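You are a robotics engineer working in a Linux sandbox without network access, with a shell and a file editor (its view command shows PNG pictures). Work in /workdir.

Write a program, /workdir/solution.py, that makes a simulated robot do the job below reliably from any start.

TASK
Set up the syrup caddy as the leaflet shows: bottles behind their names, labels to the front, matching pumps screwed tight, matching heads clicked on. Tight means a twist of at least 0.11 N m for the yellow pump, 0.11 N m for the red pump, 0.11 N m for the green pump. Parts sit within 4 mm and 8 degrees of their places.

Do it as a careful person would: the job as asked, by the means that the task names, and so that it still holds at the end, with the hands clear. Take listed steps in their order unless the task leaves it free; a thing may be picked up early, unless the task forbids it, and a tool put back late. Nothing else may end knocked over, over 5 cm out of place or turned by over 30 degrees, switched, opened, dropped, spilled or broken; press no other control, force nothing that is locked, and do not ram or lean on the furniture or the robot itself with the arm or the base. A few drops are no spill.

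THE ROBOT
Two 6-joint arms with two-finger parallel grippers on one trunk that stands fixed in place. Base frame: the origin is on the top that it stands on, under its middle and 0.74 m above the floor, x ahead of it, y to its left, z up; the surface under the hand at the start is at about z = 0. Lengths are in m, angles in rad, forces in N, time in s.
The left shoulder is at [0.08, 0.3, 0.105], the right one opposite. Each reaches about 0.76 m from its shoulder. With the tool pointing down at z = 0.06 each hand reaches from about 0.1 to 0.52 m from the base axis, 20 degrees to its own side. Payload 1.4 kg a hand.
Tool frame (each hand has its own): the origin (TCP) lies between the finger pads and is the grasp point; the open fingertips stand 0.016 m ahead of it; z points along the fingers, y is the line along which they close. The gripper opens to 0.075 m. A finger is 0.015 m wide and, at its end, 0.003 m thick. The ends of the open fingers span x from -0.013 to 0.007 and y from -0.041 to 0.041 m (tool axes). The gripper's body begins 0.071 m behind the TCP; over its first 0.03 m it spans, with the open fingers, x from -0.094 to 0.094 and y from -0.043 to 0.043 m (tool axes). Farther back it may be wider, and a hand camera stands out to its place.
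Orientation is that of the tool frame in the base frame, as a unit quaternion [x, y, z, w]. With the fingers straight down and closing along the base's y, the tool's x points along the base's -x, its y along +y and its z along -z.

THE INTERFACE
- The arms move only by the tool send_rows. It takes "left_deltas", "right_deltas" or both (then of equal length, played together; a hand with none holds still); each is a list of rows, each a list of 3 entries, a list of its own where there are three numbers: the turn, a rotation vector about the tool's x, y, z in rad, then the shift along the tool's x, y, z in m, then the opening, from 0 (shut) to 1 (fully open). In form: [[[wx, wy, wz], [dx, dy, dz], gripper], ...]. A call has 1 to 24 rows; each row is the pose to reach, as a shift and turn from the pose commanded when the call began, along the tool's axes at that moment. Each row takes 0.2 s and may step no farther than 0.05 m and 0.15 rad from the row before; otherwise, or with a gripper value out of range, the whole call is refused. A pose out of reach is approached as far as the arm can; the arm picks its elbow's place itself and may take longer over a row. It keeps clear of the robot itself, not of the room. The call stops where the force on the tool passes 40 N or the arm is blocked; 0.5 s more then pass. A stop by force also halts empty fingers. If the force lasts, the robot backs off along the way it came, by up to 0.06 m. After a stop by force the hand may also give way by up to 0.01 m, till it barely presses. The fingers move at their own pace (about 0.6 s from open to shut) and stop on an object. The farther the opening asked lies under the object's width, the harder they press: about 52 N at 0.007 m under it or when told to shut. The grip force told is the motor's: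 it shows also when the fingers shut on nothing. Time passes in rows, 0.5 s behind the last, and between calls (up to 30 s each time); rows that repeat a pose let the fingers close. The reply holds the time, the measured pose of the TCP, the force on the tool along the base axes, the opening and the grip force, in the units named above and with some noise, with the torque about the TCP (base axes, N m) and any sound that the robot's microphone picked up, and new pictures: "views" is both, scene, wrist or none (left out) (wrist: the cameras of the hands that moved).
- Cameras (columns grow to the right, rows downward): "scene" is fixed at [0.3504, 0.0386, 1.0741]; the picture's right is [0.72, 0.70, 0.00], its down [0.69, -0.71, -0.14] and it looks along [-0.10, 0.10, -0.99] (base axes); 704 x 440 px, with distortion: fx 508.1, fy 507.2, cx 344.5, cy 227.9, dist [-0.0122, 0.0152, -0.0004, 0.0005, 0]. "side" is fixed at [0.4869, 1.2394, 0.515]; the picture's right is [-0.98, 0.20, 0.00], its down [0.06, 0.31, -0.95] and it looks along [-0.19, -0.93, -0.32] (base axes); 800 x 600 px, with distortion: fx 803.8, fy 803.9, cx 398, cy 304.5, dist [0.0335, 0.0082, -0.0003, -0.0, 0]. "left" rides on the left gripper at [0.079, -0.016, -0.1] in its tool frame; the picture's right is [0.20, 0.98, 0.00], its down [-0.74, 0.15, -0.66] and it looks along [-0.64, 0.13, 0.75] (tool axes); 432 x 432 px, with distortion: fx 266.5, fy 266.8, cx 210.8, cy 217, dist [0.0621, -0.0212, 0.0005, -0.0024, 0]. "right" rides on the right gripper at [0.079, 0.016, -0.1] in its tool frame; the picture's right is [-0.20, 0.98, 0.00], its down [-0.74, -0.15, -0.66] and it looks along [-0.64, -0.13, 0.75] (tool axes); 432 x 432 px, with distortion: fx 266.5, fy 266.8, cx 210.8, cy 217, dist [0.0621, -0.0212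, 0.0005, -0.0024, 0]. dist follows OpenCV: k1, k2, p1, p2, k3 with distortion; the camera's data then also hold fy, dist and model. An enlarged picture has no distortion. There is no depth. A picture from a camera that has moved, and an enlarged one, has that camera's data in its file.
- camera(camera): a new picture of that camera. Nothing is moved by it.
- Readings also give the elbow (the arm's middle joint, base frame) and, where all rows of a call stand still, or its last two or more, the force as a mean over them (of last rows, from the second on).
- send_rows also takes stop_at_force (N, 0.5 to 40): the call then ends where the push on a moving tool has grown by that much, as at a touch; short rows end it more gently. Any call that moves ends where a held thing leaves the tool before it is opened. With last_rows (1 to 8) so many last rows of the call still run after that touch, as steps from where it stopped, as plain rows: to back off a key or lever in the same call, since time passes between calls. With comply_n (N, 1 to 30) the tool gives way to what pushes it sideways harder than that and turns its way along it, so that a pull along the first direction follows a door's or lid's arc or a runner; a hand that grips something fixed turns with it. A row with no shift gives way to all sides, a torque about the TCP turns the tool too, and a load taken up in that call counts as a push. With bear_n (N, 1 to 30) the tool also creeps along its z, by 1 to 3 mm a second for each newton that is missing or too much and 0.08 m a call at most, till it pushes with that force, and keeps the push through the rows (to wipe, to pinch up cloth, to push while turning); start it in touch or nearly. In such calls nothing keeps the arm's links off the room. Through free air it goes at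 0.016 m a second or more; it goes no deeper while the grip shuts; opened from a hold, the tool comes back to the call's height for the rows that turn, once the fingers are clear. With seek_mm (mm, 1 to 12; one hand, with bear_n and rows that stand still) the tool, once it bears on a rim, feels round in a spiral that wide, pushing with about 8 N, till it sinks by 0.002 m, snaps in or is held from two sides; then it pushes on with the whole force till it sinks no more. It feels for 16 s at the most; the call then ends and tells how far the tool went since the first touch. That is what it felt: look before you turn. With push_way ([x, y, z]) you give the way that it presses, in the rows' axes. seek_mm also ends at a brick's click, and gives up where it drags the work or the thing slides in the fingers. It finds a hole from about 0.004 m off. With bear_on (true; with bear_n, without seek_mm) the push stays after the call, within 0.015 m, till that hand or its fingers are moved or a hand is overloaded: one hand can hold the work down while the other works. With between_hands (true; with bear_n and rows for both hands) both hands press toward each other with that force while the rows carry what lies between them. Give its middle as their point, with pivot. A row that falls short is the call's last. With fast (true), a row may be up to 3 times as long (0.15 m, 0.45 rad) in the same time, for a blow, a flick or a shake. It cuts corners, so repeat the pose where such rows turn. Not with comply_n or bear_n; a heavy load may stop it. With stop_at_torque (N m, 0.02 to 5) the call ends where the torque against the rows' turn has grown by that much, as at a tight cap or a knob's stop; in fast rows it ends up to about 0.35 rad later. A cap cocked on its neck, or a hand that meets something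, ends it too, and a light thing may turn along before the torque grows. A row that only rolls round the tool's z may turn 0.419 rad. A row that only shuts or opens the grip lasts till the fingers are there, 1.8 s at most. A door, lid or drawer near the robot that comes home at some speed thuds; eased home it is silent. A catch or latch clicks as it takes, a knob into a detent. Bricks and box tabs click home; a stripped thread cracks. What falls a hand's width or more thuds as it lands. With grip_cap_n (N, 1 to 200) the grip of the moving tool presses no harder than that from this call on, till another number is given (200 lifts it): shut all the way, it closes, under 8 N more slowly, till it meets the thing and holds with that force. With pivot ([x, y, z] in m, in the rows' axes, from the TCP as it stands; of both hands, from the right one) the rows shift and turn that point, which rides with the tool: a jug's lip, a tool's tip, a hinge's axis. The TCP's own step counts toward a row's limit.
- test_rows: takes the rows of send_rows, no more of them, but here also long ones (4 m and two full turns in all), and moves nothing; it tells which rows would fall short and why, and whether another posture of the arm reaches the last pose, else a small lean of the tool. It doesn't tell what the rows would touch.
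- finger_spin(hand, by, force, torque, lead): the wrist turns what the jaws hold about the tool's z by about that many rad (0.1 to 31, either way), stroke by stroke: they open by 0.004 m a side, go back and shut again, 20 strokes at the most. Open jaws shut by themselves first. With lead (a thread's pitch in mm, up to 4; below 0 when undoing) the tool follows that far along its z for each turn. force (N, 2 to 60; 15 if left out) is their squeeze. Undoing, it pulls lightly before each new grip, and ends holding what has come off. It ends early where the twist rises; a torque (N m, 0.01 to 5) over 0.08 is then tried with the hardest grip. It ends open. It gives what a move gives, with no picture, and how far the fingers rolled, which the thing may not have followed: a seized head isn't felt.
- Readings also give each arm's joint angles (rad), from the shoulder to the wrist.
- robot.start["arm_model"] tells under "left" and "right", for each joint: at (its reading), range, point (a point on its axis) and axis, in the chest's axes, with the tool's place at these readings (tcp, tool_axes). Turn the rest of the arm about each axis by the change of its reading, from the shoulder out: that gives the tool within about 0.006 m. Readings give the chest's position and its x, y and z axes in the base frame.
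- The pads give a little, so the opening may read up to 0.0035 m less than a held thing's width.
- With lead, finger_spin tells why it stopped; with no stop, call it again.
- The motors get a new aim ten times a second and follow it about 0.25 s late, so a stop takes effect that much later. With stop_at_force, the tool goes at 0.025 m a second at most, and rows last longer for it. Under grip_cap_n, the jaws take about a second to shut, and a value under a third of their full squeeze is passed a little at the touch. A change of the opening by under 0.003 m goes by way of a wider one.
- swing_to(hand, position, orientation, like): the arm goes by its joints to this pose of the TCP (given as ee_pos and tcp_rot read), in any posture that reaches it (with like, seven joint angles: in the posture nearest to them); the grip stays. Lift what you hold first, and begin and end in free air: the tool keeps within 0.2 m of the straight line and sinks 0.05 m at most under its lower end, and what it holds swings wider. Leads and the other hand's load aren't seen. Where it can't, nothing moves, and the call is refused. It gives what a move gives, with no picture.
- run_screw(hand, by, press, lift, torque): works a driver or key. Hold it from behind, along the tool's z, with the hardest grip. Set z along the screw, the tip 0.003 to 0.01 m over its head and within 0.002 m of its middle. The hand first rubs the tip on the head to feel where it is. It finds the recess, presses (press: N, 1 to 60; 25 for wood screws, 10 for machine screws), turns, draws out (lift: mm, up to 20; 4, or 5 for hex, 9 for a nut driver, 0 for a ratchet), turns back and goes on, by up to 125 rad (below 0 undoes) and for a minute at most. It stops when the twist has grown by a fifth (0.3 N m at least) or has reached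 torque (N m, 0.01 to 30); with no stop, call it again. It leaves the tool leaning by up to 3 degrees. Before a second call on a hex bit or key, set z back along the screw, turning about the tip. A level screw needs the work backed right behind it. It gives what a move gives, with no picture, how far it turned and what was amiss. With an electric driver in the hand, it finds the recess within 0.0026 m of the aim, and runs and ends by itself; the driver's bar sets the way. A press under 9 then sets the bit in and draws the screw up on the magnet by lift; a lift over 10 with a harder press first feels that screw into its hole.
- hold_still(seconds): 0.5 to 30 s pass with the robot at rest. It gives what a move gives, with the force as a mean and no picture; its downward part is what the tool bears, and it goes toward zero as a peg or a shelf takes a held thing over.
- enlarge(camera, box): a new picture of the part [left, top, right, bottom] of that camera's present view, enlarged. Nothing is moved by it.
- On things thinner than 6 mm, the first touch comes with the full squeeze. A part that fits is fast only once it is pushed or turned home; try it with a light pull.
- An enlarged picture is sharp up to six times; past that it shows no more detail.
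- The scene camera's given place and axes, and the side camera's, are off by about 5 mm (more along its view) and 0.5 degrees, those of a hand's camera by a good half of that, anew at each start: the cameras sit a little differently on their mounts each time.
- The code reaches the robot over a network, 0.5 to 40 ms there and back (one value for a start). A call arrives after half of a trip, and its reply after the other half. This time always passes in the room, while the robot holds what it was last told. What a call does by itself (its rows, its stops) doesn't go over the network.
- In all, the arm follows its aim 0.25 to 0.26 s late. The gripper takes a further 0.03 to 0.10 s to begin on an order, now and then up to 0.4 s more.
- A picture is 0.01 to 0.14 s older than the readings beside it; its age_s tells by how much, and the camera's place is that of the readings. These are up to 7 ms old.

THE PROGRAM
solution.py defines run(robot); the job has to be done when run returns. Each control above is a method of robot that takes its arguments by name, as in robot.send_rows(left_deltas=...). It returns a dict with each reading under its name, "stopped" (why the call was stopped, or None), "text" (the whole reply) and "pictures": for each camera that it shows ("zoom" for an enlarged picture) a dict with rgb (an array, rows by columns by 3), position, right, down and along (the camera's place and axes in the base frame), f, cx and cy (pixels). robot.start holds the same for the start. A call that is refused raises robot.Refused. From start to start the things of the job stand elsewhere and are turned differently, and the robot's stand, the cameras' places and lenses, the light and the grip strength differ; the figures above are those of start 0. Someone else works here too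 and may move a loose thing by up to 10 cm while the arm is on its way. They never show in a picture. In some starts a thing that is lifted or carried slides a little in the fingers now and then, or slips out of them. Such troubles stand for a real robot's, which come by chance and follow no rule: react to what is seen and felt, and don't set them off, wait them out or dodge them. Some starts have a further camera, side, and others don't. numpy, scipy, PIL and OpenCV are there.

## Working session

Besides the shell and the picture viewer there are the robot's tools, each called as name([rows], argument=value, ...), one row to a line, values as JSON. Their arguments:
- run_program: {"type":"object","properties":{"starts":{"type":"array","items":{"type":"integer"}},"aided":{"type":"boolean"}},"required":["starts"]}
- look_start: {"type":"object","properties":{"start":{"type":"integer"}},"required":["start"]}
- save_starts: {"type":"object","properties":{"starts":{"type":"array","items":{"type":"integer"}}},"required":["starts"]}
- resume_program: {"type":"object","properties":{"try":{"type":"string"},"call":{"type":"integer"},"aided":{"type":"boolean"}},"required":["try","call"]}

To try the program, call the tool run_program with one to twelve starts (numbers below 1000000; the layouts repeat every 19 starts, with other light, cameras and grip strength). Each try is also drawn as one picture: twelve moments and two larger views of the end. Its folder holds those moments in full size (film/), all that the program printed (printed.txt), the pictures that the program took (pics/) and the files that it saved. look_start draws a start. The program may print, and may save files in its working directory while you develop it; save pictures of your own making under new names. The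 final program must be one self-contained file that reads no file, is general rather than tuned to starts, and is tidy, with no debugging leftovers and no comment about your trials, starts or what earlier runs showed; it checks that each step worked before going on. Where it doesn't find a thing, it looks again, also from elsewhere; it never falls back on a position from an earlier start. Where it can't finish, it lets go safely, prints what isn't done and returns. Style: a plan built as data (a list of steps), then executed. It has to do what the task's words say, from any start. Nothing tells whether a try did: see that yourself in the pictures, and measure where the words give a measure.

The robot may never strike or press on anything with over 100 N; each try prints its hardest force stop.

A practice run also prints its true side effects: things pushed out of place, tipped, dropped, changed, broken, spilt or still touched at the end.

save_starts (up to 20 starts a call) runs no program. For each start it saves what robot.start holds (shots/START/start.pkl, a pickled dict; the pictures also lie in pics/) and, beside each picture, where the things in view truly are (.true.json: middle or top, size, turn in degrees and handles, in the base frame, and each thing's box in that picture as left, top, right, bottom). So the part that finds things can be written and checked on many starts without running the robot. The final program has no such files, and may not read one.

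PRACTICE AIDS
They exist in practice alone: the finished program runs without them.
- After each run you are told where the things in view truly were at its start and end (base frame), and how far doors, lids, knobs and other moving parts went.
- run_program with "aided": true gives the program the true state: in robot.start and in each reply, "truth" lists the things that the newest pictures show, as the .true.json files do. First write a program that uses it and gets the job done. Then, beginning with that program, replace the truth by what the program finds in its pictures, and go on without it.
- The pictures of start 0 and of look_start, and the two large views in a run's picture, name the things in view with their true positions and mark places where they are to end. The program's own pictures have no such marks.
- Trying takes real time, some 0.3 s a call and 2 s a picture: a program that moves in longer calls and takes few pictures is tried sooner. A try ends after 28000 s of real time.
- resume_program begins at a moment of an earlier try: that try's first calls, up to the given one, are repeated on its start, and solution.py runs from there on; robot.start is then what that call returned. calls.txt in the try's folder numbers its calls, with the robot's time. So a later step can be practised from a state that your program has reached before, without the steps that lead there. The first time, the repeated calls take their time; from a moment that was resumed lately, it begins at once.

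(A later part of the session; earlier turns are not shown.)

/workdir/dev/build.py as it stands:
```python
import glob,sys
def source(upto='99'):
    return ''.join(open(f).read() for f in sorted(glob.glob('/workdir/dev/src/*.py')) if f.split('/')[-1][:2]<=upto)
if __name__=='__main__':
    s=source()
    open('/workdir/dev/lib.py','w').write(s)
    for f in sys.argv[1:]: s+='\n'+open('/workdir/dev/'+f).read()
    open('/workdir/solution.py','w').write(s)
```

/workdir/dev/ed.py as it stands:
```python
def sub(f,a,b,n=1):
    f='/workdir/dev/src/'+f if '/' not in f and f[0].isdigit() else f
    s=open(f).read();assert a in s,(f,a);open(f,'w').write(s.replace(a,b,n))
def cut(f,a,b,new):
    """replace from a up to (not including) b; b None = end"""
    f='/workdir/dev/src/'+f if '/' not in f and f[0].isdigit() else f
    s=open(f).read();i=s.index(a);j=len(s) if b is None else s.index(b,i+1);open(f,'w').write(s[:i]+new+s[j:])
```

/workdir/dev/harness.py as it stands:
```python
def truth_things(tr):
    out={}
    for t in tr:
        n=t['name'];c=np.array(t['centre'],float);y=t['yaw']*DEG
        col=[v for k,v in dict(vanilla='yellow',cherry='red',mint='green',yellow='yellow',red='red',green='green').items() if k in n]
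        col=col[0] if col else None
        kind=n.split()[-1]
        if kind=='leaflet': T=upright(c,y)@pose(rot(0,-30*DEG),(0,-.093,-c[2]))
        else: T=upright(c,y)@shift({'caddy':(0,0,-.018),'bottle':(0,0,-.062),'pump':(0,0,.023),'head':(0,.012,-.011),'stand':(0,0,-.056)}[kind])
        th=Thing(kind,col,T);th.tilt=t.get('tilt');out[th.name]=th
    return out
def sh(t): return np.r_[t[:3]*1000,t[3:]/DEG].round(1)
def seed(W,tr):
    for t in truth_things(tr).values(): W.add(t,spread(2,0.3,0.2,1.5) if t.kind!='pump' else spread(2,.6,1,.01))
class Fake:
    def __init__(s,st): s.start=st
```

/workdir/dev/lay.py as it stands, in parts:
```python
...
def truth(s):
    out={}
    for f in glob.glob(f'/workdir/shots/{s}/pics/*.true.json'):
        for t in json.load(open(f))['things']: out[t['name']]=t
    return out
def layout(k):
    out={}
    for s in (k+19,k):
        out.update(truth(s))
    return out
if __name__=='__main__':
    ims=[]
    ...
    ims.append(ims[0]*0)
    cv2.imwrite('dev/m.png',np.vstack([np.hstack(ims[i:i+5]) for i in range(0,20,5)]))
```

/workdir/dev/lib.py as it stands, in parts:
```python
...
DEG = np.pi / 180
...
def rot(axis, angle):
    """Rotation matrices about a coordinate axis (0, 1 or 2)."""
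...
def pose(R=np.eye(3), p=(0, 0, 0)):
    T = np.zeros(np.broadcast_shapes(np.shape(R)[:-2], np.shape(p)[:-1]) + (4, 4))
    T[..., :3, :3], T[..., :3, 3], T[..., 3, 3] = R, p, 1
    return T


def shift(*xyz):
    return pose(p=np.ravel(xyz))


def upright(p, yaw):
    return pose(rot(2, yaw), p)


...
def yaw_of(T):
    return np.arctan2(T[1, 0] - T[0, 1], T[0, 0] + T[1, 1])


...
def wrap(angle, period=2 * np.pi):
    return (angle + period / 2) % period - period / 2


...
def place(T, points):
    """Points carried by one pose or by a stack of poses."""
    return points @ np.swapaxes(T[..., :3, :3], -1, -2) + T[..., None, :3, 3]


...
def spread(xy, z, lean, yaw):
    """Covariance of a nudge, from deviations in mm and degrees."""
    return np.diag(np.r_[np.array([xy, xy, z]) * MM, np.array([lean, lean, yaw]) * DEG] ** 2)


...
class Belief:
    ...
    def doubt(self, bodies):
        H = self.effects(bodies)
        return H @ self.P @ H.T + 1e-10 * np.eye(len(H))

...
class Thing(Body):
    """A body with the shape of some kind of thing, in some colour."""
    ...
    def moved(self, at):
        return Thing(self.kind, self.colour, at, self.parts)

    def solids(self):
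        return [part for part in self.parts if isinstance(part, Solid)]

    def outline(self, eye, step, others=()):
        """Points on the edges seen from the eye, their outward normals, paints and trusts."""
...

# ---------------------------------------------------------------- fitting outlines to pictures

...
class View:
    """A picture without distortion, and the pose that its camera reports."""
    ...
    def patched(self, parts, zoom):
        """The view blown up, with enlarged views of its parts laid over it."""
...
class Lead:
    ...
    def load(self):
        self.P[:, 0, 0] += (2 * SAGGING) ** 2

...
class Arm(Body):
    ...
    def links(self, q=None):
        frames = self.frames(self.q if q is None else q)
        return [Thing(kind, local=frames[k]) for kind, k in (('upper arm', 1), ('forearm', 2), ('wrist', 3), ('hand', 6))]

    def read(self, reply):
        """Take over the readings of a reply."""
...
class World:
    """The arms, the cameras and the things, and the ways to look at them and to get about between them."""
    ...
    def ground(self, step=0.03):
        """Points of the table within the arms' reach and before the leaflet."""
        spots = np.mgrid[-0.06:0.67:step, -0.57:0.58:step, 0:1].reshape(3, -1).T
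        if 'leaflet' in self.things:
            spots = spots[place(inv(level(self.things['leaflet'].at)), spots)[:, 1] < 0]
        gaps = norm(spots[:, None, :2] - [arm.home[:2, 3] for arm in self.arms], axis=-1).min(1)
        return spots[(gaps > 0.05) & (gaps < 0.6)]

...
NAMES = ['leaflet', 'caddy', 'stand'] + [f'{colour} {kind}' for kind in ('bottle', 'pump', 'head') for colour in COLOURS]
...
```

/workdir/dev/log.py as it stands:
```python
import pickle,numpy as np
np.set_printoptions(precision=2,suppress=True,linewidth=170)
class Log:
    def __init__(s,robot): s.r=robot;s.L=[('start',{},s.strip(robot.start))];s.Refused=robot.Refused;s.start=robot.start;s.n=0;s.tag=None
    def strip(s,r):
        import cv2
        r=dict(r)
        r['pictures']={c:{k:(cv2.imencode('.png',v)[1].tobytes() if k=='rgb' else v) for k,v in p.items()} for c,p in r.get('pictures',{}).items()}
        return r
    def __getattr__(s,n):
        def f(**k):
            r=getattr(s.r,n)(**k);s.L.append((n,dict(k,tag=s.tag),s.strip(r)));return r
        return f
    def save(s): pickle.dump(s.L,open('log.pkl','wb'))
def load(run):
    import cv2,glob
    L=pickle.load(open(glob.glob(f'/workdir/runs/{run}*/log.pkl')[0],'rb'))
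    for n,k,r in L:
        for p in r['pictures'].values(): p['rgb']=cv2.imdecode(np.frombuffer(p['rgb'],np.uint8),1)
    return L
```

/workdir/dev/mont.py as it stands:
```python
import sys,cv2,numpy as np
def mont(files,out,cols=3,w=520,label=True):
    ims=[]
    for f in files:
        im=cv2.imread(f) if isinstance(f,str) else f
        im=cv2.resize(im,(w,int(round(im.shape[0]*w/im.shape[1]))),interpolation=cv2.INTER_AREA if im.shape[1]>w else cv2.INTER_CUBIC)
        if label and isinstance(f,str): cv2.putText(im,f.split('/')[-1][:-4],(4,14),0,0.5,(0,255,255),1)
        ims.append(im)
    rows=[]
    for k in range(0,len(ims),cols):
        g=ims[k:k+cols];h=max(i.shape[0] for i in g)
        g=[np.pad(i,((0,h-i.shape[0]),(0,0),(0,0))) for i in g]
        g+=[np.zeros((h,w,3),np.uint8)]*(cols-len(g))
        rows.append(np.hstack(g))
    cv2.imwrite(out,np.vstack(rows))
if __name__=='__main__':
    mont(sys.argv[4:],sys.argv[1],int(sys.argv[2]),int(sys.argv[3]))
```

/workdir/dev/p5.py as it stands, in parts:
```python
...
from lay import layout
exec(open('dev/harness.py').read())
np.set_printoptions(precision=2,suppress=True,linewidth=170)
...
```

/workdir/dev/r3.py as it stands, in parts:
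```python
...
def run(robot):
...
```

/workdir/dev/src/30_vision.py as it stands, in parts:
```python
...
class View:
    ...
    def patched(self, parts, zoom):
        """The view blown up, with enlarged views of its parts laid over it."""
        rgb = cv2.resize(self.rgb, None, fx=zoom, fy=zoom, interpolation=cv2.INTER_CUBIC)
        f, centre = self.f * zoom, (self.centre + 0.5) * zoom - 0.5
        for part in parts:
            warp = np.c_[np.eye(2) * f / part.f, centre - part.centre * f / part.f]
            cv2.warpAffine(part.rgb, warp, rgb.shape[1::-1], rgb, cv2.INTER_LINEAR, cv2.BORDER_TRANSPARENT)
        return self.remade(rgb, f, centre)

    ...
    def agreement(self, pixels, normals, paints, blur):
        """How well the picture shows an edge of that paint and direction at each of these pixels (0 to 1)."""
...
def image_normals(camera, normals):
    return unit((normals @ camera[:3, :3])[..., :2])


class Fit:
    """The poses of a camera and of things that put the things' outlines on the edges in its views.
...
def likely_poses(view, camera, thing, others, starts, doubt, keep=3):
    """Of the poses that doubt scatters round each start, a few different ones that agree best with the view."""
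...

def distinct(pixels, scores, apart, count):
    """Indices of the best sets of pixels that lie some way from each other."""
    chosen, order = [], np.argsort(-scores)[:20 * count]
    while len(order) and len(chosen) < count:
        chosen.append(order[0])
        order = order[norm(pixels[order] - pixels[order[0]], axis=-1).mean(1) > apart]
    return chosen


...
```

run_program(starts=[38,39,40,41,42,43,44,45,46,47,48,49], aided=true)

```text
start 38: the program ran to its end; ended at 14 s after 14 calls; force stops 0; side effects: none; picture: runs/019_start38/film.png
truly, at the start (base frame, m): small vanilla bottle middle [0.407, 0.279, 0.062], turned 78.0 degrees; small cherry bottle middle [0.424, 0.051, 0.062], turned -137.0 degrees; small mint bottle middle [0.497, 0.243, 0.062], turned -151.0 degrees; yellow pump middle [0.232, -0.161, 0.089], turned -130.0 degrees; yellow pump head middle [0.109, 0.015, 0.011], turned -149.0 degrees; red pump middle [0.312, -0.066, 0.089], turned -130.0 degrees; red pump head middle [0.156, -0.101, 0.011], turned -93.0 degrees; green pump middle [0.272, -0.113, 0.089], turned -130.0 degrees; green pump head middle [0.027, -0.116, 0.011], turned -126.0 degrees; syrup caddy middle [0.279, 0.11, 0.018], turned -135.0 degrees; pump stand middle [0.272, -0.113, 0.056], turned -130.0 degrees; syrup leaflet middle [0.524, -0.146, 0.133], turned -141.0 degrees
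truly, at the end (base frame, m): small vanilla bottle middle [0.407, 0.279, 0.062], turned 78.0 degrees; small cherry bottle middle [0.424, 0.051, 0.062], turned -137.0 degrees; small mint bottle middle [0.497, 0.243, 0.062], turned -151.0 degrees; yellow pump middle [0.232, -0.161, 0.089], turned -130.0 degrees; yellow pump head middle [0.109, 0.015, 0.011], turned -149.0 degrees; red pump middle [0.312, -0.066, 0.089], turned -130.0 degrees; red pump head middle [0.156, -0.101, 0.011], turned -93.0 degrees; green pump middle [0.272, -0.113, 0.089], turned -130.0 degrees; green pump head middle [0.027, -0.116, 0.011], turned -126.0 degrees; pump stand middle [0.272, -0.113, 0.056], turned -130.0 degrees

start 39: the program ran to its end; ended at 13 s after 12 calls; force stops 0; side effects: none; picture: runs/019_start39/film.png
truly, at the start (base frame, m): small vanilla bottle middle [0.118, -0.078, 0.062], turned -7.0 degrees; small cherry bottle middle [0.279, -0.014, 0.062], turned 17.0 degrees; small mint bottle middle [0.129, 0.062, 0.062], turned 86.0 degrees; yellow pump middle [0.583, -0.22, 0.089], turned -28.0 degrees; yellow pump head middle [0.41, -0.309, 0.011], turned -41.0 degrees; red pump middle [0.474, -0.161, 0.089], turned -28.0 degrees; red pump head middle [0.34, -0.372, 0.011], turned -14.0 degrees; green pump middle [0.528, -0.19, 0.089], turned -28.0 degrees; green pump head middle [0.44, -0.454, 0.011], turned -2.0 degrees; pump stand middle [0.528, -0.19, 0.056], turned -28.0 degrees; syrup caddy middle [0.279, -0.18, 0.018], turned -45.0 degrees; syrup leaflet middle [0.562, 0.076, 0.133], turned -45.0 degrees
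truly, at the end (base frame, m): small vanilla bottle middle [0.118, -0.078, 0.062], turned -7.0 degrees; small cherry bottle middle [0.279, -0.014, 0.062], turned 17.0 degrees; small mint bottle middle [0.129, 0.062, 0.062], turned 86.0 degrees; yellow pump middle [0.583, -0.22, 0.089], turned -28.0 degrees; yellow pump head middle [0.41, -0.309, 0.011], turned -41.0 degrees; red pump middle [0.474, -0.161, 0.089], turned -28.0 degrees; red pump head middle [0.34, -0.372, 0.011], turned -14.0 degrees; green pump middle [0.528, -0.19, 0.089], turned -28.0 degrees; green pump head middle [0.44, -0.454, 0.011], turned -2.0 degrees; syrup leaflet middle [0.562, 0.076, 0.133], turned -45.0 degrees

start 40: the program ran to its end; ended at 12 s after 14 calls; force stops 0; side effects: none; picture: runs/019_start40/film.png
truly, at the start (base frame, m): small vanilla bottle middle [0.379, 0.367, 0.062], turned -47.0 degrees; small cherry bottle middle [0.438, 0.103, 0.062], turned 100.0 degrees; small mint bottle middle [0.541, 0.237, 0.062], turned 51.0 degrees; yellow pump middle [0.294, -0.071, 0.089], turned -164.0 degrees; yellow pump head middle [0.121, 0.098, 0.011], turned -131.0 degrees; red pump middle [0.413, -0.036, 0.089], turned -164.0 degrees; red pump head middle [0.158, 0.008, 0.011], turned 80.0 degrees; green pump middle [0.354, -0.054, 0.089], turned -164.0 degrees; green pump head middle [0.108, -0.056, 0.011], turned -107.0 degrees; syrup caddy middle [0.315, 0.145, 0.018], turned -135.0 degrees; pump stand middle [0.354, -0.054, 0.056], turned -164.0 degrees; syrup leaflet middle [0.566, -0.127, 0.133], turned -136.0 degrees
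truly, at the end (base frame, m): small vanilla bottle middle [0.379, 0.367, 0.062], turned -47.0 degrees; small cherry bottle middle [0.438, 0.103, 0.062], turned 100.0 degrees; small mint bottle middle [0.541, 0.237, 0.062], turned 51.0 degrees; yellow pump middle [0.294, -0.071, 0.089], turned -164.0 degrees; yellow pump head middle [0.121, 0.098, 0.011], turned -131.0 degrees; red pump middle [0.413, -0.036, 0.089], turned -164.0 degrees; red pump head middle [0.158, 0.008, 0.011], turned 80.0 degrees; green pump middle [0.354, -0.054, 0.089], turned -164.0 degrees; green pump head middle [0.108, -0.056, 0.011], turned -107.0 degrees; syrup leaflet middle [0.566, -0.127, 0.133], turned -136.0 degrees; pump stand middle [0.354, -0.054, 0.056], turned -164.0 degrees

start 41: the program ran to its end; ended at 14 s after 13 calls; force stops 0; side effects: none; picture: runs/019_start41/film.png
truly, at the start (base frame, m): small vanilla bottle middle [0.439, 0.37, 0.062], turned -128.0 degrees; small cherry bottle middle [0.464, 0.176, 0.062], turned -19.0 degrees; small mint bottle middle [0.535, 0.275, 0.062], turned -151.0 degrees; yellow pump middle [0.255, -0.03, 0.089], turned -143.0 degrees; yellow pump head middle [0.148, 0.216, 0.011], turned -152.0 degrees; red pump middle [0.354, 0.045, 0.089], turned -143.0 degrees; red pump head middle [0.103, 0.143, 0.011], turned -122.0 degrees; green pump middle [0.304, 0.007, 0.089], turned -143.0 degrees; green pump head middle [0.153, -0.048, 0.011], turned -131.0 degrees; syrup caddy middle [0.315, 0.216, 0.018], turned -135.0 degrees; pump stand middle [0.304, 0.007, 0.056], turned -143.0 degrees; syrup leaflet middle [0.562, -0.025, 0.133], turned -127.0 degrees
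truly, at the end (base frame, m): small vanilla bottle middle [0.439, 0.37, 0.062], turned -128.0 degrees; small cherry bottle middle [0.464, 0.176, 0.062], turned -19.0 degrees; small mint bottle middle [0.535, 0.275, 0.062], turned -151.0 degrees; yellow pump middle [0.255, -0.03, 0.089], turned -143.0 degrees; yellow pump head middle [0.148, 0.216, 0.011], turned -152.0 degrees; red pump middle [0.354, 0.045, 0.089], turned -143.0 degrees; red pump head middle [0.103, 0.143, 0.011], turned -122.0 degrees; green pump middle [0.304, 0.007, 0.089], turned -143.0 degrees; green pump head middle [0.153, -0.048, 0.011], turned -131.0 degrees

start 42: the program ran to its end; ended at 13 s after 13 calls; force stops 0; side effects: none; picture: runs/019_start42/film.png
truly, at the start (base frame, m): small vanilla bottle middle [0.4, 0.428, 0.062], turned -152.0 degrees; small cherry bottle middle [0.438, 0.173, 0.062], turned 5.0 degrees; small mint bottle middle [0.506, 0.288, 0.062], turned -85.0 degrees; yellow pump middle [0.263, -0.029, 0.089], turned -157.0 degrees; yellow pump head middle [0.105, 0.152, 0.011], turned -131.0 degrees; red pump middle [0.377, 0.018, 0.089], turned -157.0 degrees; red pump head middle [0.07, 0.105, 0.011], turned -86.0 degrees; green pump middle [0.32, -0.006, 0.089], turned -157.0 degrees; green pump head middle [0.099, -0.052, 0.011], turned -101.0 degrees; syrup caddy middle [0.315, 0.216, 0.018], turned -135.0 degrees; pump stand middle [0.32, -0.006, 0.056], turned -157.0 degrees; syrup leaflet middle [0.616, -0.031, 0.133], turned -138.0 degrees
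truly, at the end (base frame, m): small vanilla bottle middle [0.4, 0.428, 0.062], turned -152.0 degrees; small cherry bottle middle [0.438, 0.173, 0.062], turned 5.0 degrees; small mint bottle middle [0.506, 0.288, 0.062], turned -85.0 degrees; yellow pump middle [0.263, -0.029, 0.089], turned -157.0 degrees; yellow pump head middle [0.105, 0.152, 0.011], turned -131.0 degrees; red pump middle [0.377, 0.018, 0.089], turned -157.0 degrees; red pump head middle [0.07, 0.105, 0.011], turned -86.0 degrees; green pump middle [0.32, -0.006, 0.089], turned -157.0 degrees; green pump head middle [0.099, -0.052, 0.011], turned -101.0 degrees

start 43: the program ran to its end; ended at 16 s after 13 calls; force stops 0; side effects: none; picture: runs/019_start43/film.png
truly, at the start (base frame, m): small vanilla bottle middle [0.331, 0.384, 0.062], turned -79.0 degrees; small cherry bottle middle [0.463, 0.158, 0.062], turned -158.0 degrees; small mint bottle middle [0.553, 0.309, 0.062], turned 52.0 degrees; yellow pump middle [0.278, 0.009, 0.089], turned -143.0 degrees; yellow pump head middle [0.136, 0.21, 0.011], turned -179.0 degrees; red pump middle [0.378, 0.083, 0.089], turned -143.0 degrees; red pump head middle [0.158, 0.046, 0.011], turned -152.0 degrees; green pump middle [0.328, 0.046, 0.089], turned -143.0 degrees; green pump head middle [0.13, 0.002, 0.011], turned -125.0 degrees; syrup caddy middle [0.315, 0.216, 0.018], turned -135.0 degrees; pump stand middle [0.328, 0.046, 0.056], turned -143.0 degrees; syrup leaflet middle [0.539, -0.088, 0.133], turned -136.0 degrees
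truly, at the end (base frame, m): small vanilla bottle middle [0.331, 0.384, 0.062], turned -79.0 degrees; small cherry bottle middle [0.463, 0.158, 0.062], turned -158.0 degrees; small mint bottle middle [0.553, 0.309, 0.062], turned 52.0 degrees; yellow pump middle [0.278, 0.009, 0.089], turned -143.0 degrees; yellow pump head middle [0.136, 0.21, 0.011], turned -179.0 degrees; red pump middle [0.378, 0.083, 0.089], turned -143.0 degrees; red pump head middle [0.158, 0.046, 0.011], turned -152.0 degrees; green pump middle [0.328, 0.046, 0.089], turned -143.0 degrees; green pump head middle [0.13, 0.002, 0.011], turned -125.0 degrees; syrup leaflet middle [0.539, -0.088, 0.133], turned -136.0 degrees

start 44: the program ran to its end; ended at 15 s after 13 calls; force stops 0; side effects: none; picture: runs/019_start44/film.png
truly, at the start (base frame, m): small vanilla bottle middle [0.378, 0.469, 0.062], turned 34.0 degrees; small cherry bottle middle [0.445, 0.194, 0.062], turned -154.0 degrees; small mint bottle middle [0.473, 0.304, 0.062], turned 44.0 degrees; yellow pump middle [0.278, 0.043, 0.089], turned -153.0 degrees; yellow pump head middle [0.132, 0.237, 0.011], turned -172.0 degrees; red pump middle [0.388, 0.099, 0.089], turned -153.0 degrees; red pump head middle [0.117, 0.089, 0.011], turned -122.0 degrees; green pump middle [0.333, 0.071, 0.089], turned -153.0 degrees; green pump head middle [0.189, -0.04, 0.011], turned -147.0 degrees; syrup caddy middle [0.279, 0.251, 0.018], turned -135.0 degrees; pump stand middle [0.333, 0.071, 0.056], turned -153.0 degrees; syrup leaflet middle [0.495, -0.065, 0.133], turned -139.0 degrees
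truly, at the end (base frame, m): small vanilla bottle middle [0.378, 0.469, 0.062], turned 34.0 degrees; small cherry bottle middle [0.445, 0.194, 0.062], turned -154.0 degrees; small mint bottle middle [0.473, 0.304, 0.062], turned 44.0 degrees; yellow pump middle [0.278, 0.043, 0.089], turned -153.0 degrees; yellow pump head middle [0.132, 0.237, 0.011], turned -172.0 degrees; red pump middle [0.388, 0.099, 0.089], turned -153.0 degrees; red pump head middle [0.117, 0.089, 0.011], turned -122.0 degrees; green pump middle [0.333, 0.071, 0.089], turned -153.0 degrees; green pump head middle [0.189, -0.04, 0.011], turned -147.0 degrees; syrup leaflet middle [0.495, -0.065, 0.133], turned -139.0 degrees

start 45: the program ran to its end; ended at 14 s after 11 calls; force stops 0; side effects: none; picture: runs/019_start45/film.png
truly, at the start (base frame, m): small vanilla bottle middle [0.467, 0.38, 0.062], turned 96.0 degrees; small cherry bottle middle [0.4, 0.028, 0.062], turned -152.0 degrees; small mint bottle middle [0.487, 0.075, 0.062], turned -134.0 degrees; yellow pump middle [0.22, -0.125, 0.089], turned -128.0 degrees; yellow pump head middle [0.201, -0.001, 0.011], turned -49.0 degrees; red pump middle [0.296, -0.027, 0.089], turned -128.0 degrees; red pump head middle [0.146, 0.082, 0.011], turned -140.0 degrees; green pump middle [0.258, -0.076, 0.089], turned -128.0 degrees; green pump head middle [0.092, -0.1, 0.011], turned -159.0 degrees; syrup caddy middle [0.315, 0.145, 0.018], turned -135.0 degrees; pump stand middle [0.258, -0.076, 0.056], turned -128.0 degrees; syrup leaflet middle [0.534, -0.106, 0.133], turned -138.0 degrees
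truly, at the end (base frame, m): small vanilla bottle middle [0.467, 0.38, 0.062], turned 96.0 degrees; small cherry bottle middle [0.4, 0.028, 0.062], turned -152.0 degrees; small mint bottle middle [0.487, 0.075, 0.062], turned -134.0 degrees; yellow pump middle [0.22, -0.125, 0.089], turned -128.0 degrees; yellow pump head middle [0.201, -0.001, 0.011], turned -49.0 degrees; red pump middle [0.296, -0.027, 0.089], turned -128.0 degrees; red pump head middle [0.146, 0.082, 0.011], turned -140.0 degrees; green pump middle [0.258, -0.076, 0.089], turned -128.0 degrees; green pump head middle [0.092, -0.1, 0.011], turned -159.0 degrees; pump stand middle [0.258, -0.076, 0.056], turned -128.0 degrees

start 46: the program ran to its end; ended at 13 s after 14 calls; force stops 0; side effects: none; picture: runs/019_start46/film.png
truly, at the start (base frame, m): small vanilla bottle middle [0.392, 0.26, 0.062], turned -153.0 degrees; small cherry bottle middle [0.353, 0.099, 0.062], turned -7.0 degrees; small mint bottle middle [0.503, 0.131, 0.062], turned -98.0 degrees; yellow pump middle [0.218, -0.133, 0.089], turned -120.0 degrees; yellow pump head middle [0.108, 0.026, 0.011], turned -150.0 degrees; red pump middle [0.279, -0.026, 0.089], turned -120.0 degrees; red pump head middle [0.087, -0.052, 0.011], turned -123.0 degrees; green pump middle [0.249, -0.08, 0.089], turned -120.0 degrees; green pump head middle [0.049, 0.103, 0.011], turned -144.0 degrees; syrup caddy middle [0.244, 0.145, 0.018], turned -135.0 degrees; pump stand middle [0.249, -0.08, 0.056], turned -120.0 degrees; syrup leaflet middle [0.572, -0.053, 0.133], turned -131.0 degrees
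truly, at the end (base frame, m): small vanilla bottle middle [0.392, 0.26, 0.062], turned -153.0 degrees; small cherry bottle middle [0.353, 0.099, 0.062], turned -7.0 degrees; small mint bottle middle [0.503, 0.131, 0.062], turned -98.0 degrees; yellow pump middle [0.218, -0.133, 0.089], turned -120.0 degrees; yellow pump head middle [0.108, 0.026, 0.011], turned -150.0 degrees; red pump middle [0.279, -0.026, 0.089], turned -120.0 degrees; red pump head middle [0.087, -0.052, 0.011], turned -123.0 degrees; green pump middle [0.249, -0.08, 0.089], turned -120.0 degrees; green pump head middle [0.049, 0.103, 0.011], turned -144.0 degrees; pump stand middle [0.249, -0.08, 0.056], turned -120.0 degrees

start 47: the program ran to its end; ended at 13 s after 12 calls; force stops 0; side effects: none; picture: runs/019_start47/film.png
truly, at the start (base frame, m): small vanilla bottle middle [0.436, 0.372, 0.062], turned 59.0 degrees; small cherry bottle middle [0.478, 0.184, 0.062], turned 156.0 degrees; small mint bottle middle [0.524, 0.338, 0.062], turned -87.0 degrees; yellow pump middle [0.312, -0.056, 0.089], turned -112.0 degrees; yellow pump head middle [0.211, 0.05, 0.011], turned -156.0 degrees; red pump middle [0.359, 0.059, 0.089], turned -112.0 degrees; red pump head middle [0.133, 0.038, 0.011], turned -142.0 degrees; green pump middle [0.336, 0.001, 0.089], turned -112.0 degrees; green pump head middle [0.078, 0.092, 0.011], turned -147.0 degrees; syrup caddy middle [0.315, 0.216, 0.018], turned -135.0 degrees; pump stand middle [0.336, 0.001, 0.056], turned -112.0 degrees; syrup leaflet middle [0.554, -0.063, 0.133], turned -132.0 degrees
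truly, at the end (base frame, m): small vanilla bottle middle [0.436, 0.372, 0.062], turned 59.0 degrees; small cherry bottle middle [0.478, 0.184, 0.062], turned 156.0 degrees; small mint bottle middle [0.524, 0.338, 0.062], turned -87.0 degrees; yellow pump middle [0.312, -0.056, 0.089], turned -112.0 degrees; yellow pump head middle [0.211, 0.05, 0.011], turned -156.0 degrees; red pump middle [0.359, 0.059, 0.089], turned -112.0 degrees; red pump head middle [0.133, 0.038, 0.011], turned -142.0 degrees; green pump middle [0.336, 0.001, 0.089], turned -112.0 degrees; green pump head middle [0.078, 0.092, 0.011], turned -147.0 degrees; syrup leaflet middle [0.554, -0.063, 0.133], turned -132.0 degrees; pump stand middle [0.336, 0.001, 0.056], turned -112.0 degrees

start 48: the program ran to its end; ended at 13 s after 13 calls; force stops 0; side effects: none; picture: runs/019_start48/film.png
truly, at the start (base frame, m): small vanilla bottle middle [0.454, 0.32, 0.062], turned -128.0 degrees; small cherry bottle middle [0.452, 0.089, 0.062], turned -18.0 degrees; small mint bottle middle [0.541, 0.256, 0.062], turned -138.0 degrees; yellow pump middle [0.258, -0.069, 0.089], turned -166.0 degrees; yellow pump head middle [0.094, 0.058, 0.011], turned -147.0 degrees; red pump middle [0.378, -0.04, 0.089], turned -166.0 degrees; red pump head middle [0.13, 0.109, 0.011], turned -141.0 degrees; green pump middle [0.318, -0.054, 0.089], turned -166.0 degrees; green pump head middle [0.172, -0.133, 0.011], turned -118.0 degrees; syrup caddy middle [0.315, 0.145, 0.018], turned -135.0 degrees; pump stand middle [0.318, -0.054, 0.056], turned -166.0 degrees; syrup leaflet middle [0.54, -0.143, 0.133], turned -139.0 degrees
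truly, at the end (base frame, m): small vanilla bottle middle [0.454, 0.32, 0.062], turned -128.0 degrees; small cherry bottle middle [0.452, 0.089, 0.062], turned -18.0 degrees; small mint bottle middle [0.541, 0.256, 0.062], turned -138.0 degrees; yellow pump middle [0.258, -0.069, 0.089], turned -166.0 degrees; yellow pump head middle [0.094, 0.058, 0.011], turned -147.0 degrees; red pump middle [0.378, -0.04, 0.089], turned -166.0 degrees; red pump head middle [0.13, 0.109, 0.011], turned -141.0 degrees; green pump middle [0.318, -0.054, 0.089], turned -166.0 degrees; green pump head middle [0.172, -0.133, 0.011], turned -118.0 degrees; syrup leaflet middle [0.54, -0.143, 0.133], turned -139.0 degrees; pump stand middle [0.318, -0.054, 0.056], turned -166.0 degrees

start 49: the program ran to its end; ended at 13 s after 12 calls; force stops 0; side effects: none; picture: runs/019_start49/film.png
truly, at the start (base frame, m): small vanilla bottle middle [0.435, 0.341, 0.062], turned 114.0 degrees; small cherry bottle middle [0.46, 0.127, 0.062], turned 12.0 degrees; small mint bottle middle [0.558, 0.165, 0.062], turned -98.0 degrees; yellow pump middle [0.306, -0.13, 0.089], turned -115.0 degrees; yellow pump head middle [0.126, 0.092, 0.011], turned -142.0 degrees; red pump middle [0.358, -0.018, 0.089], turned -115.0 degrees; red pump head middle [0.159, -0.04, 0.011], turned -143.0 degrees; green pump middle [0.332, -0.074, 0.089], turned -115.0 degrees; green pump head middle [0.156, -0.114, 0.011], turned -146.0 degrees; syrup caddy middle [0.315, 0.145, 0.018], turned -135.0 degrees; pump stand middle [0.332, -0.074, 0.056], turned -115.0 degrees; syrup leaflet middle [0.578, -0.107, 0.133], turned -131.0 degrees
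truly, at the end (base frame, m): small vanilla bottle middle [0.435, 0.341, 0.062], turned 114.0 degrees; small cherry bottle middle [0.46, 0.127, 0.062], turned 12.0 degrees; small mint bottle middle [0.558, 0.165, 0.062], turned -98.0 degrees; yellow pump middle [0.306, -0.13, 0.089], turned -115.0 degrees; yellow pump head middle [0.126, 0.092, 0.011], turned -142.0 degrees; red pump middle [0.358, -0.018, 0.089], turned -115.0 degrees; red pump head middle [0.159, -0.04, 0.011], turned -143.0 degrees; green pump middle [0.332, -0.074, 0.089], turned -115.0 degrees; green pump head middle [0.156, -0.114, 0.011], turned -146.0 degrees
```

```bash
cd /workdir; ls runs | tail -13 | tr '\n' ' '; cat > dev/data.py <<'EOF'
import sys,pickle,time,os,glob;os.chdir('/workdir');sys.path.insert(0,'dev')
import lib
from lib import *
from lay import layout
from log import load
from mont import mont
exec(open('dev/harness.py').read())
np.set_printoptions(precision=2,suppress=True,linewidth=170)
def case(run):
    """world with arms parked, mosaic, truth"""
    L=load(run);W=World(Fake(L[0][2]));i=max(k for k,l in enumerate(L) if l[0]=='camera')
    for a in W.arms: a.read(L[i-1][2])
    base=View(L[i][2]['pictures']['scene']);parts=[View(l[2]['pictures']['zoom']) for l in L[i+1:]]
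    n=int(run.split('start')[1]);T=truth_things(layout(n%19).values())
    return W,base,base.patched(parts,3),T
RUNS=sorted(os.path.basename(os.path.dirname(f)) for f in glob.glob('runs/0[12][90]_*/log.pkl') if f[5:8] in('019','020'))
if __name__=='__main__':
    mont([case(r)[2].rgb[:,:,::-1] for r in RUNS[:12]],'dev/m.png',3,640)
EOF
python3 dev/data.py
```

```text
018_start6 019_start38 019_start39 019_start40 019_start41 019_start42 019_start43 019_start44 019_start45 019_start46 019_start47 019_start48 019_start49 
```

View /workdir/dev/m.png

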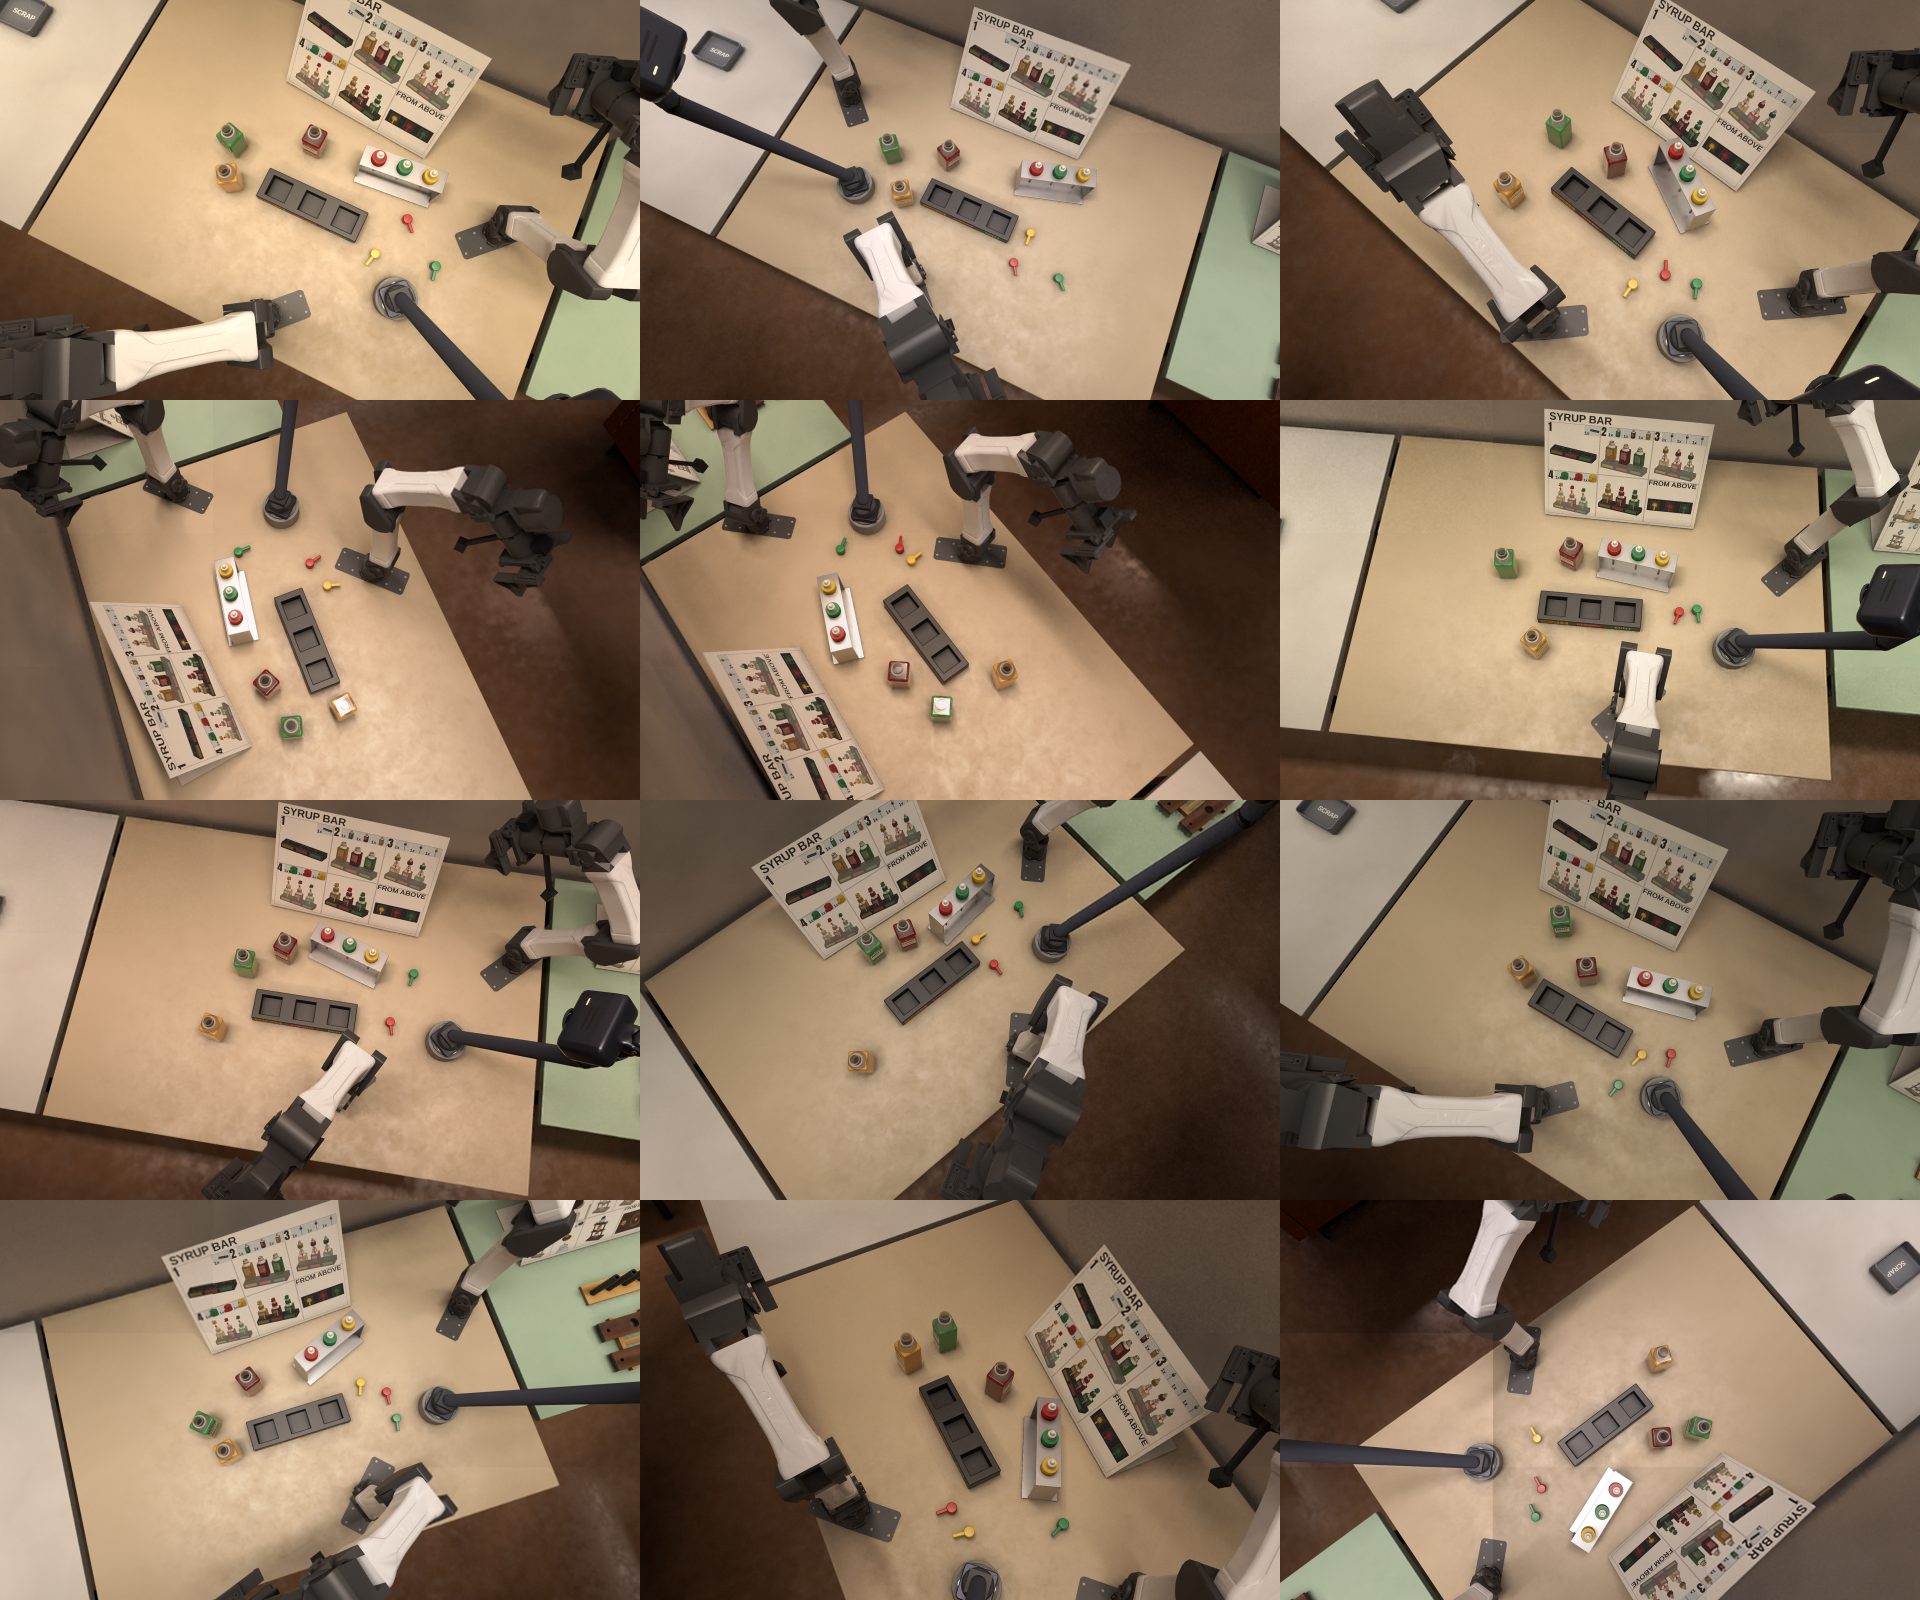

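```bash
cd /workdir/dev; cat > e.py <<'EOF'
from ed import *
sub('30_vision.py',"""            cv2.warpAffine(part.rgb, warp, rgb.shape[1::-1], rgb, cv2.INTER_LINEAR, cv2.BORDER_TRANSPARENT)
""","""            below = cv2.warpAffine(rgb, warp, tuple(part.size), flags=cv2.WARP_INVERSE_MAP, borderMode=cv2.BORDER_REPLICATE)
            matched = cv2.convertScaleAbs(part.rgb, alpha=below.mean() / part.rgb.mean())
            cv2.warpAffine(matched, warp, rgb.shape[1::-1], rgb, cv2.INTER_LINEAR, cv2.BORDER_TRANSPARENT)
""")
sub('30_vision.py',"""def distinct(""",'''def open_pixels(view, camera, things):
    """A mask of the view that leaves out its rim and these things."""
    mask = np.zeros(view.size[::-1], np.uint8)
    mask[2:-2, 2:-2] = 1
    for thing in things:
        for solid in thing.solids():
            points = place(thing.at, solid.middle + (solid.points - solid.middle) * (1 + solid.radius / solid.half.min()))
            depths = (points - camera[:3, 3]) @ camera[:3, 2]
            if (depths > 0.02).sum() > 2:
                hull = cv2.convexHull(view.pixels(camera, points[depths > 0.02]).astype(np.int32))
                cv2.fillConvexPoly(mask, hull, 0)
                cv2.polylines(mask, [hull], True, 0, int(0.008 * view.f / depths.max()) + 1)
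    return mask


def sweep(view, camera, thing, spots, stances, step, mask, keep):
    """Of all the stances at all the spots, a step apart, a few different ones whose outlines agree best with the view."""
    eye, found = camera[:3, 3], []
    distance = np.median(norm(spots - eye, axis=1))
    blur = 2 ** (np.round(2 * np.log2(0.45 * step * view.f / distance)) / 2)
    cells = np.floor(spots[:, :2] / (0.18 * distance)) @ [1, 1000]
    for cell in np.unique(cells):
        mine = spots[cells == cell]
        middle = mine.mean(0)
        for stance in stances:
            points, normals, paints, trusts, _ = thing.moved(shift(middle) @ stance).outline(eye, step)
            use = slice(None, None, len(points) // 70 + 1)
            pixels = view.pixels(camera, points[use] + (mine - middle)[:, None])
            column, row = np.moveaxis(np.clip(np.rint(pixels), 0, view.size - 1).astype(int), -1, 0)
            weights = mask[row, column] * trusts[use]
            agreed = (view.agreement(pixels, image_normals(camera, normals[use]), paints[use], blur) * weights).sum(1)
            scores = agreed / (0.7 * weights.sum(1) + 0.3 * trusts[use].sum())
            found += [(scores[k], shift(mine[k]) @ stance) for k in np.argsort(-scores)[:3]]
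    scores, poses = map(np.array, zip(*found))
    marks = view.pixels(camera, place(poses, thing.solids()[0].points[::4]))
    return list(poses[distinct(marks, scores, 1.5 * step * view.f / distance, keep)])


def distinct(''')
EOF
python3 e.py; python3 build.py; cat > f1.py <<'EOF'
from data import *
SW={'leaflet':(.015,np.arange(-180,1,4)),'caddy':(.012,np.arange(0,180,5)),'stand':(.008,np.arange(0,180,5)),'bottle':(.008,np.arange(0,90,18)),'head':(.005,np.arange(0,360,22.5))}
PER={'leaflet':360,'caddy':180,'stand':180,'bottle':90,'head':360}
def err(T,at,kind): return np.r_[(at-T.at)[:2,3]*1000,wrap(yaw_of(at)-yaw_of(T.at),PER[kind]*DEG)/DEG].round()
kinds=sys.argv[1].split(',')
for r in RUNS[int(sys.argv[2])::int(sys.argv[3])]:
    W,base,view,T=case(r);links=[l for a in W.arms for l in a.links()]+W.fixtures+[Thing('foot',local=shift(a.home[:3,3]*[1,1,0])) for a in W.arms]
    known=[]
    for n in NAMES:
        t=T[n]
        if t.kind in kinds:
            t0=time.time();step,yaws=SW[t.kind]
            if t.kind!='leaflet': W.things={'leaflet':T['leaflet']}
            spots=W.ground(step);st=upright(np.zeros(3),yaws*DEG)@pose(rot(0,-30*DEG*(t.kind=='leaflet')))
            v=base if t.kind in('leaflet','caddy') else view
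            c=sweep(v,W.scene.at,t,spots,st,step,open_pixels(v,W.scene.at,links+known),5);t1=time.time();out=[]
            for at in c:
                g=t.moved(at);D=spread(step*700,.2,.2,(yaws[1]-yaws[0])*.7)
                at2=likely_poses(v,W.scene.at,g,links+known,[at],D,1)
                if not at2: continue
                D2=np.zeros((12,12));D2[:6,:6]=W.belief.doubt([W.scene]);D2[6:,6:]=D
                f=Fit([v],W.scene.at,[t.moved(at2[0])],D2,links+known,3.5/base.f)
                out.append((f.merit,f.support[n],err(t,f.things[0].at,t.kind)))
            print(r[9:],n,'%.1f+%.1fs'%(t1-t0,time.time()-t1),' '.join('%.2f/%.2f%s'%(m,s,'*' if norm(e[:2])<25 and abs(e[2])<12 else str(e.astype(int)).replace('  ',' ')) for m,s,e in out),flush=True)
        if t.kind!='leaflet': known.append(t)
EOF
(python3 f1.py leaflet,caddy,stand 0 2 > /tmp/a.txt &  python3 f1.py leaflet,caddy,stand 1 2 > /tmp/b.txt; wait); cat /tmp/a.txt /tmp/b.txt | sort -k2,2 -s
```

```text
38 caddy 2.0+0.2s 0.96/1.00* 0.96/1.00* 0.96/1.00* 0.96/1.00* 0.37/0.40[138 99 -20]
40 caddy 2.4+0.2s 0.98/1.00* 0.61/0.56[-301 -527 -90] 0.98/1.00* 0.61/0.56[-302 -527  90] 0.98/1.00*
42 caddy 2.1+0.2s 0.97/1.00* 0.97/1.00* 0.97/1.00* 0.54/0.56[78 61 0] 0.54/0.56[77 61 0]
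44 caddy 1.7+0.2s 0.97/1.00* 0.97/1.00* 0.38/0.39[-315 -519  86] 0.47/0.46[-314 -526  90] 0.48/0.47[-74 -79 -1]
46 caddy 2.2+0.3s 0.97/1.00* 0.97/1.00* 0.96/1.00* 0.63/0.64[60 64 0] 0.47/0.45[-306 -516 -90]
48 caddy 2.0+0.3s 0.98/1.00* 0.98/1.00* 0.98/1.00* 0.60/0.58[56 73 0] 0.61/0.62[56 72 0]
39 caddy 2.1+0.2s 0.97/1.00* 0.98/1.00* 0.53/0.53[-318 501  90] 0.97/1.00* 0.60/0.60[-66 71  0]
41 caddy 2.4+0.2s 0.96/1.00* 0.97/1.00* 0.97/1.00* 0.97/1.00* 0.55/0.61[79 75 4]
43 caddy 1.9+0.2s 0.98/1.00* 0.49/0.48[-240 353  0] 0.50/0.49[-237 356  0] 0.57/0.57[-365 -480 -90] 0.50/0.50[-295 299  0]
45 caddy 2.1+0.2s 0.96/1.00* 0.97/1.00* 0.25/0.25[-313  70  24] 0.96/1.00* 0.71/0.75[-381 -211  -5]
47 caddy 2.2+0.2s 0.94/1.00* 0.94/1.00* 0.94/1.00* 0.49/0.49[-353 -460  90] 0.49/0.48[-334 -480 -90]
49 caddy 2.3+0.2s 0.96/1.00* 0.96/1.00* 0.96/1.00* 0.96/1.00* 0.96/1.00*
38 leaflet 1.9+0.2s 0.68/0.70[-546 -345 103] 0.56/0.61[-507 -364 107] 0.99/1.00* 0.91/1.00* 0.53/0.52[-128  -1 110]
40 leaflet 2.3+0.2s 0.83/0.83* 0.85/0.85* 0.75/0.73[-264 663  1] 0.76/0.74[-295 631  1] 0.79/0.79*
42 leaflet 2.0+0.3s 0.69/0.80[-10 -45  3] 0.71/0.74[ -9 -47  3] 0.70/0.79[-10 -44  3] 0.67/0.79[-11 -43  3] 0.61/0.67[-13 -44  3]
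44 leaflet 1.9+0.2s 0.85/0.85* 0.73/0.71[-397 -498 135] 0.84/0.83* 0.90/0.99* 0.81/0.78[ 191 -276  -1]
46 leaflet 2.0+0.2s 0.80/0.83[-570 -463  86] 0.79/0.82[-566 -473  86] 0.81/0.82[-590 -456  86] 0.79/0.81[-571 -468  86] 0.52/0.55[-543 -490  88]
48 leaflet 2.0+0.3s 0.98/0.99* 0.98/0.99* 0.98/0.99* 0.51/0.50[-70 -17 119] 0.48/0.47[-128  45 107]
39 leaflet 2.0+0.2s 0.85/0.89[-493 400 -90] 0.83/0.88[-523 370 -90] 0.77/0.76* 0.59/0.62[-476 432 -89] 0.54/0.59[-527 394 -88]
41 leaflet 2.2+0.2s 0.88/0.90[-530 -303  82] 0.87/0.90[-525 -307  82] 0.59/0.60[-555 -283  89] 0.80/0.86[-471 -363  82] 0.79/0.84[-470 -362  82]
43 leaflet 2.1+0.3s 0.93/0.95* 0.94/0.95* 0.74/0.79* 0.67/0.69[ 84 -118 -10] 0.38/0.38[-54 587 95]
45 leaflet 2.0+0.2s 0.92/0.92* 0.93/0.96* 0.39/0.42[-547 -373  81] 0.94/0.94* 0.91/0.91*
47 leaflet 1.9+0.2s 0.76/0.74[-527 -323  87] 0.88/0.89[-540 -315  88] 0.79/0.80[-503 -342  88] 0.82/0.84[-473 -376  87] 0.79/0.80[-407 -440  88]
49 leaflet 2.0+0.2s 0.75/0.76[-541 -365  87] 0.78/0.81[-571 -335  87] 0.77/0.80[-557 -345  87] 0.75/0.77[-544 -359  87] 0.74/0.77[-544 -358  87]
38 stand 5.5+0.4s 0.88/0.88* 0.88/0.88* 0.88/0.88* 0.41/0.41[ 27 -26  0] 0.49/0.50[ 16 -20 -12]
40 stand 6.0+0.4s 0.80/0.88* 0.38/0.31[-147 583  29] 0.38/0.32[-143 586  29] 0.36/0.31[-114 615  29] 0.38/0.32[-291 439  29]
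42 stand 5.0+0.4s 0.84/0.87* 0.83/0.87* 0.78/0.86* 0.84/0.88* 0.50/0.49[109 217 23]
44 stand 4.7+0.3s 0.21/0.19[-310 298 -72] 0.83/0.85* 0.23/0.21[-314 296 -72] 0.47/0.49[-42 212 17] 0.47/0.44[-79 177 18]
46 stand 5.3+0.4s 0.85/0.85* 0.86/0.86* 0.84/0.86* 0.36/0.37[337 199 -70] 0.85/0.85*
48 stand 5.4+0.4s 0.87/0.92* 0.87/0.92* 0.87/0.91* 0.87/0.92* 0.38/0.35[ 64 210 -60]
39 stand 5.5+0.4s 0.81/0.83* 0.38/0.38[-405 196 -66] 0.81/0.83* 0.38/0.36[-404 192 -66] 0.81/0.83*
41 stand 5.2+0.4s 0.89/0.92* 0.88/0.91* 0.65/0.68* 0.57/0.66* 0.88/0.92*
43 stand 5.2+0.4s 0.47/0.44[-282 508  8] 0.26/0.23[-269 508  8] 0.37/0.37[-275 498  8] 0.46/0.43[-278 512  8] 0.46/0.43[-284 507  8]
45 stand 5.4+0.4s 0.53/0.54[-310 276 -74] 0.86/0.94* 0.87/0.95* 0.57/0.57[-310 266 -82] 0.54/0.55[-310 276 -74]
47 stand 5.3+0.4s 0.83/0.92* 0.83/0.92* 0.38/0.38[242 141 86] 0.83/0.92* 0.84/0.91*
49 stand 5.5+0.3s 0.79/0.89* 0.76/0.81* 0.50/0.50[18 62 1] 0.55/0.53[-10 264 -20] 0.79/0.88*
```

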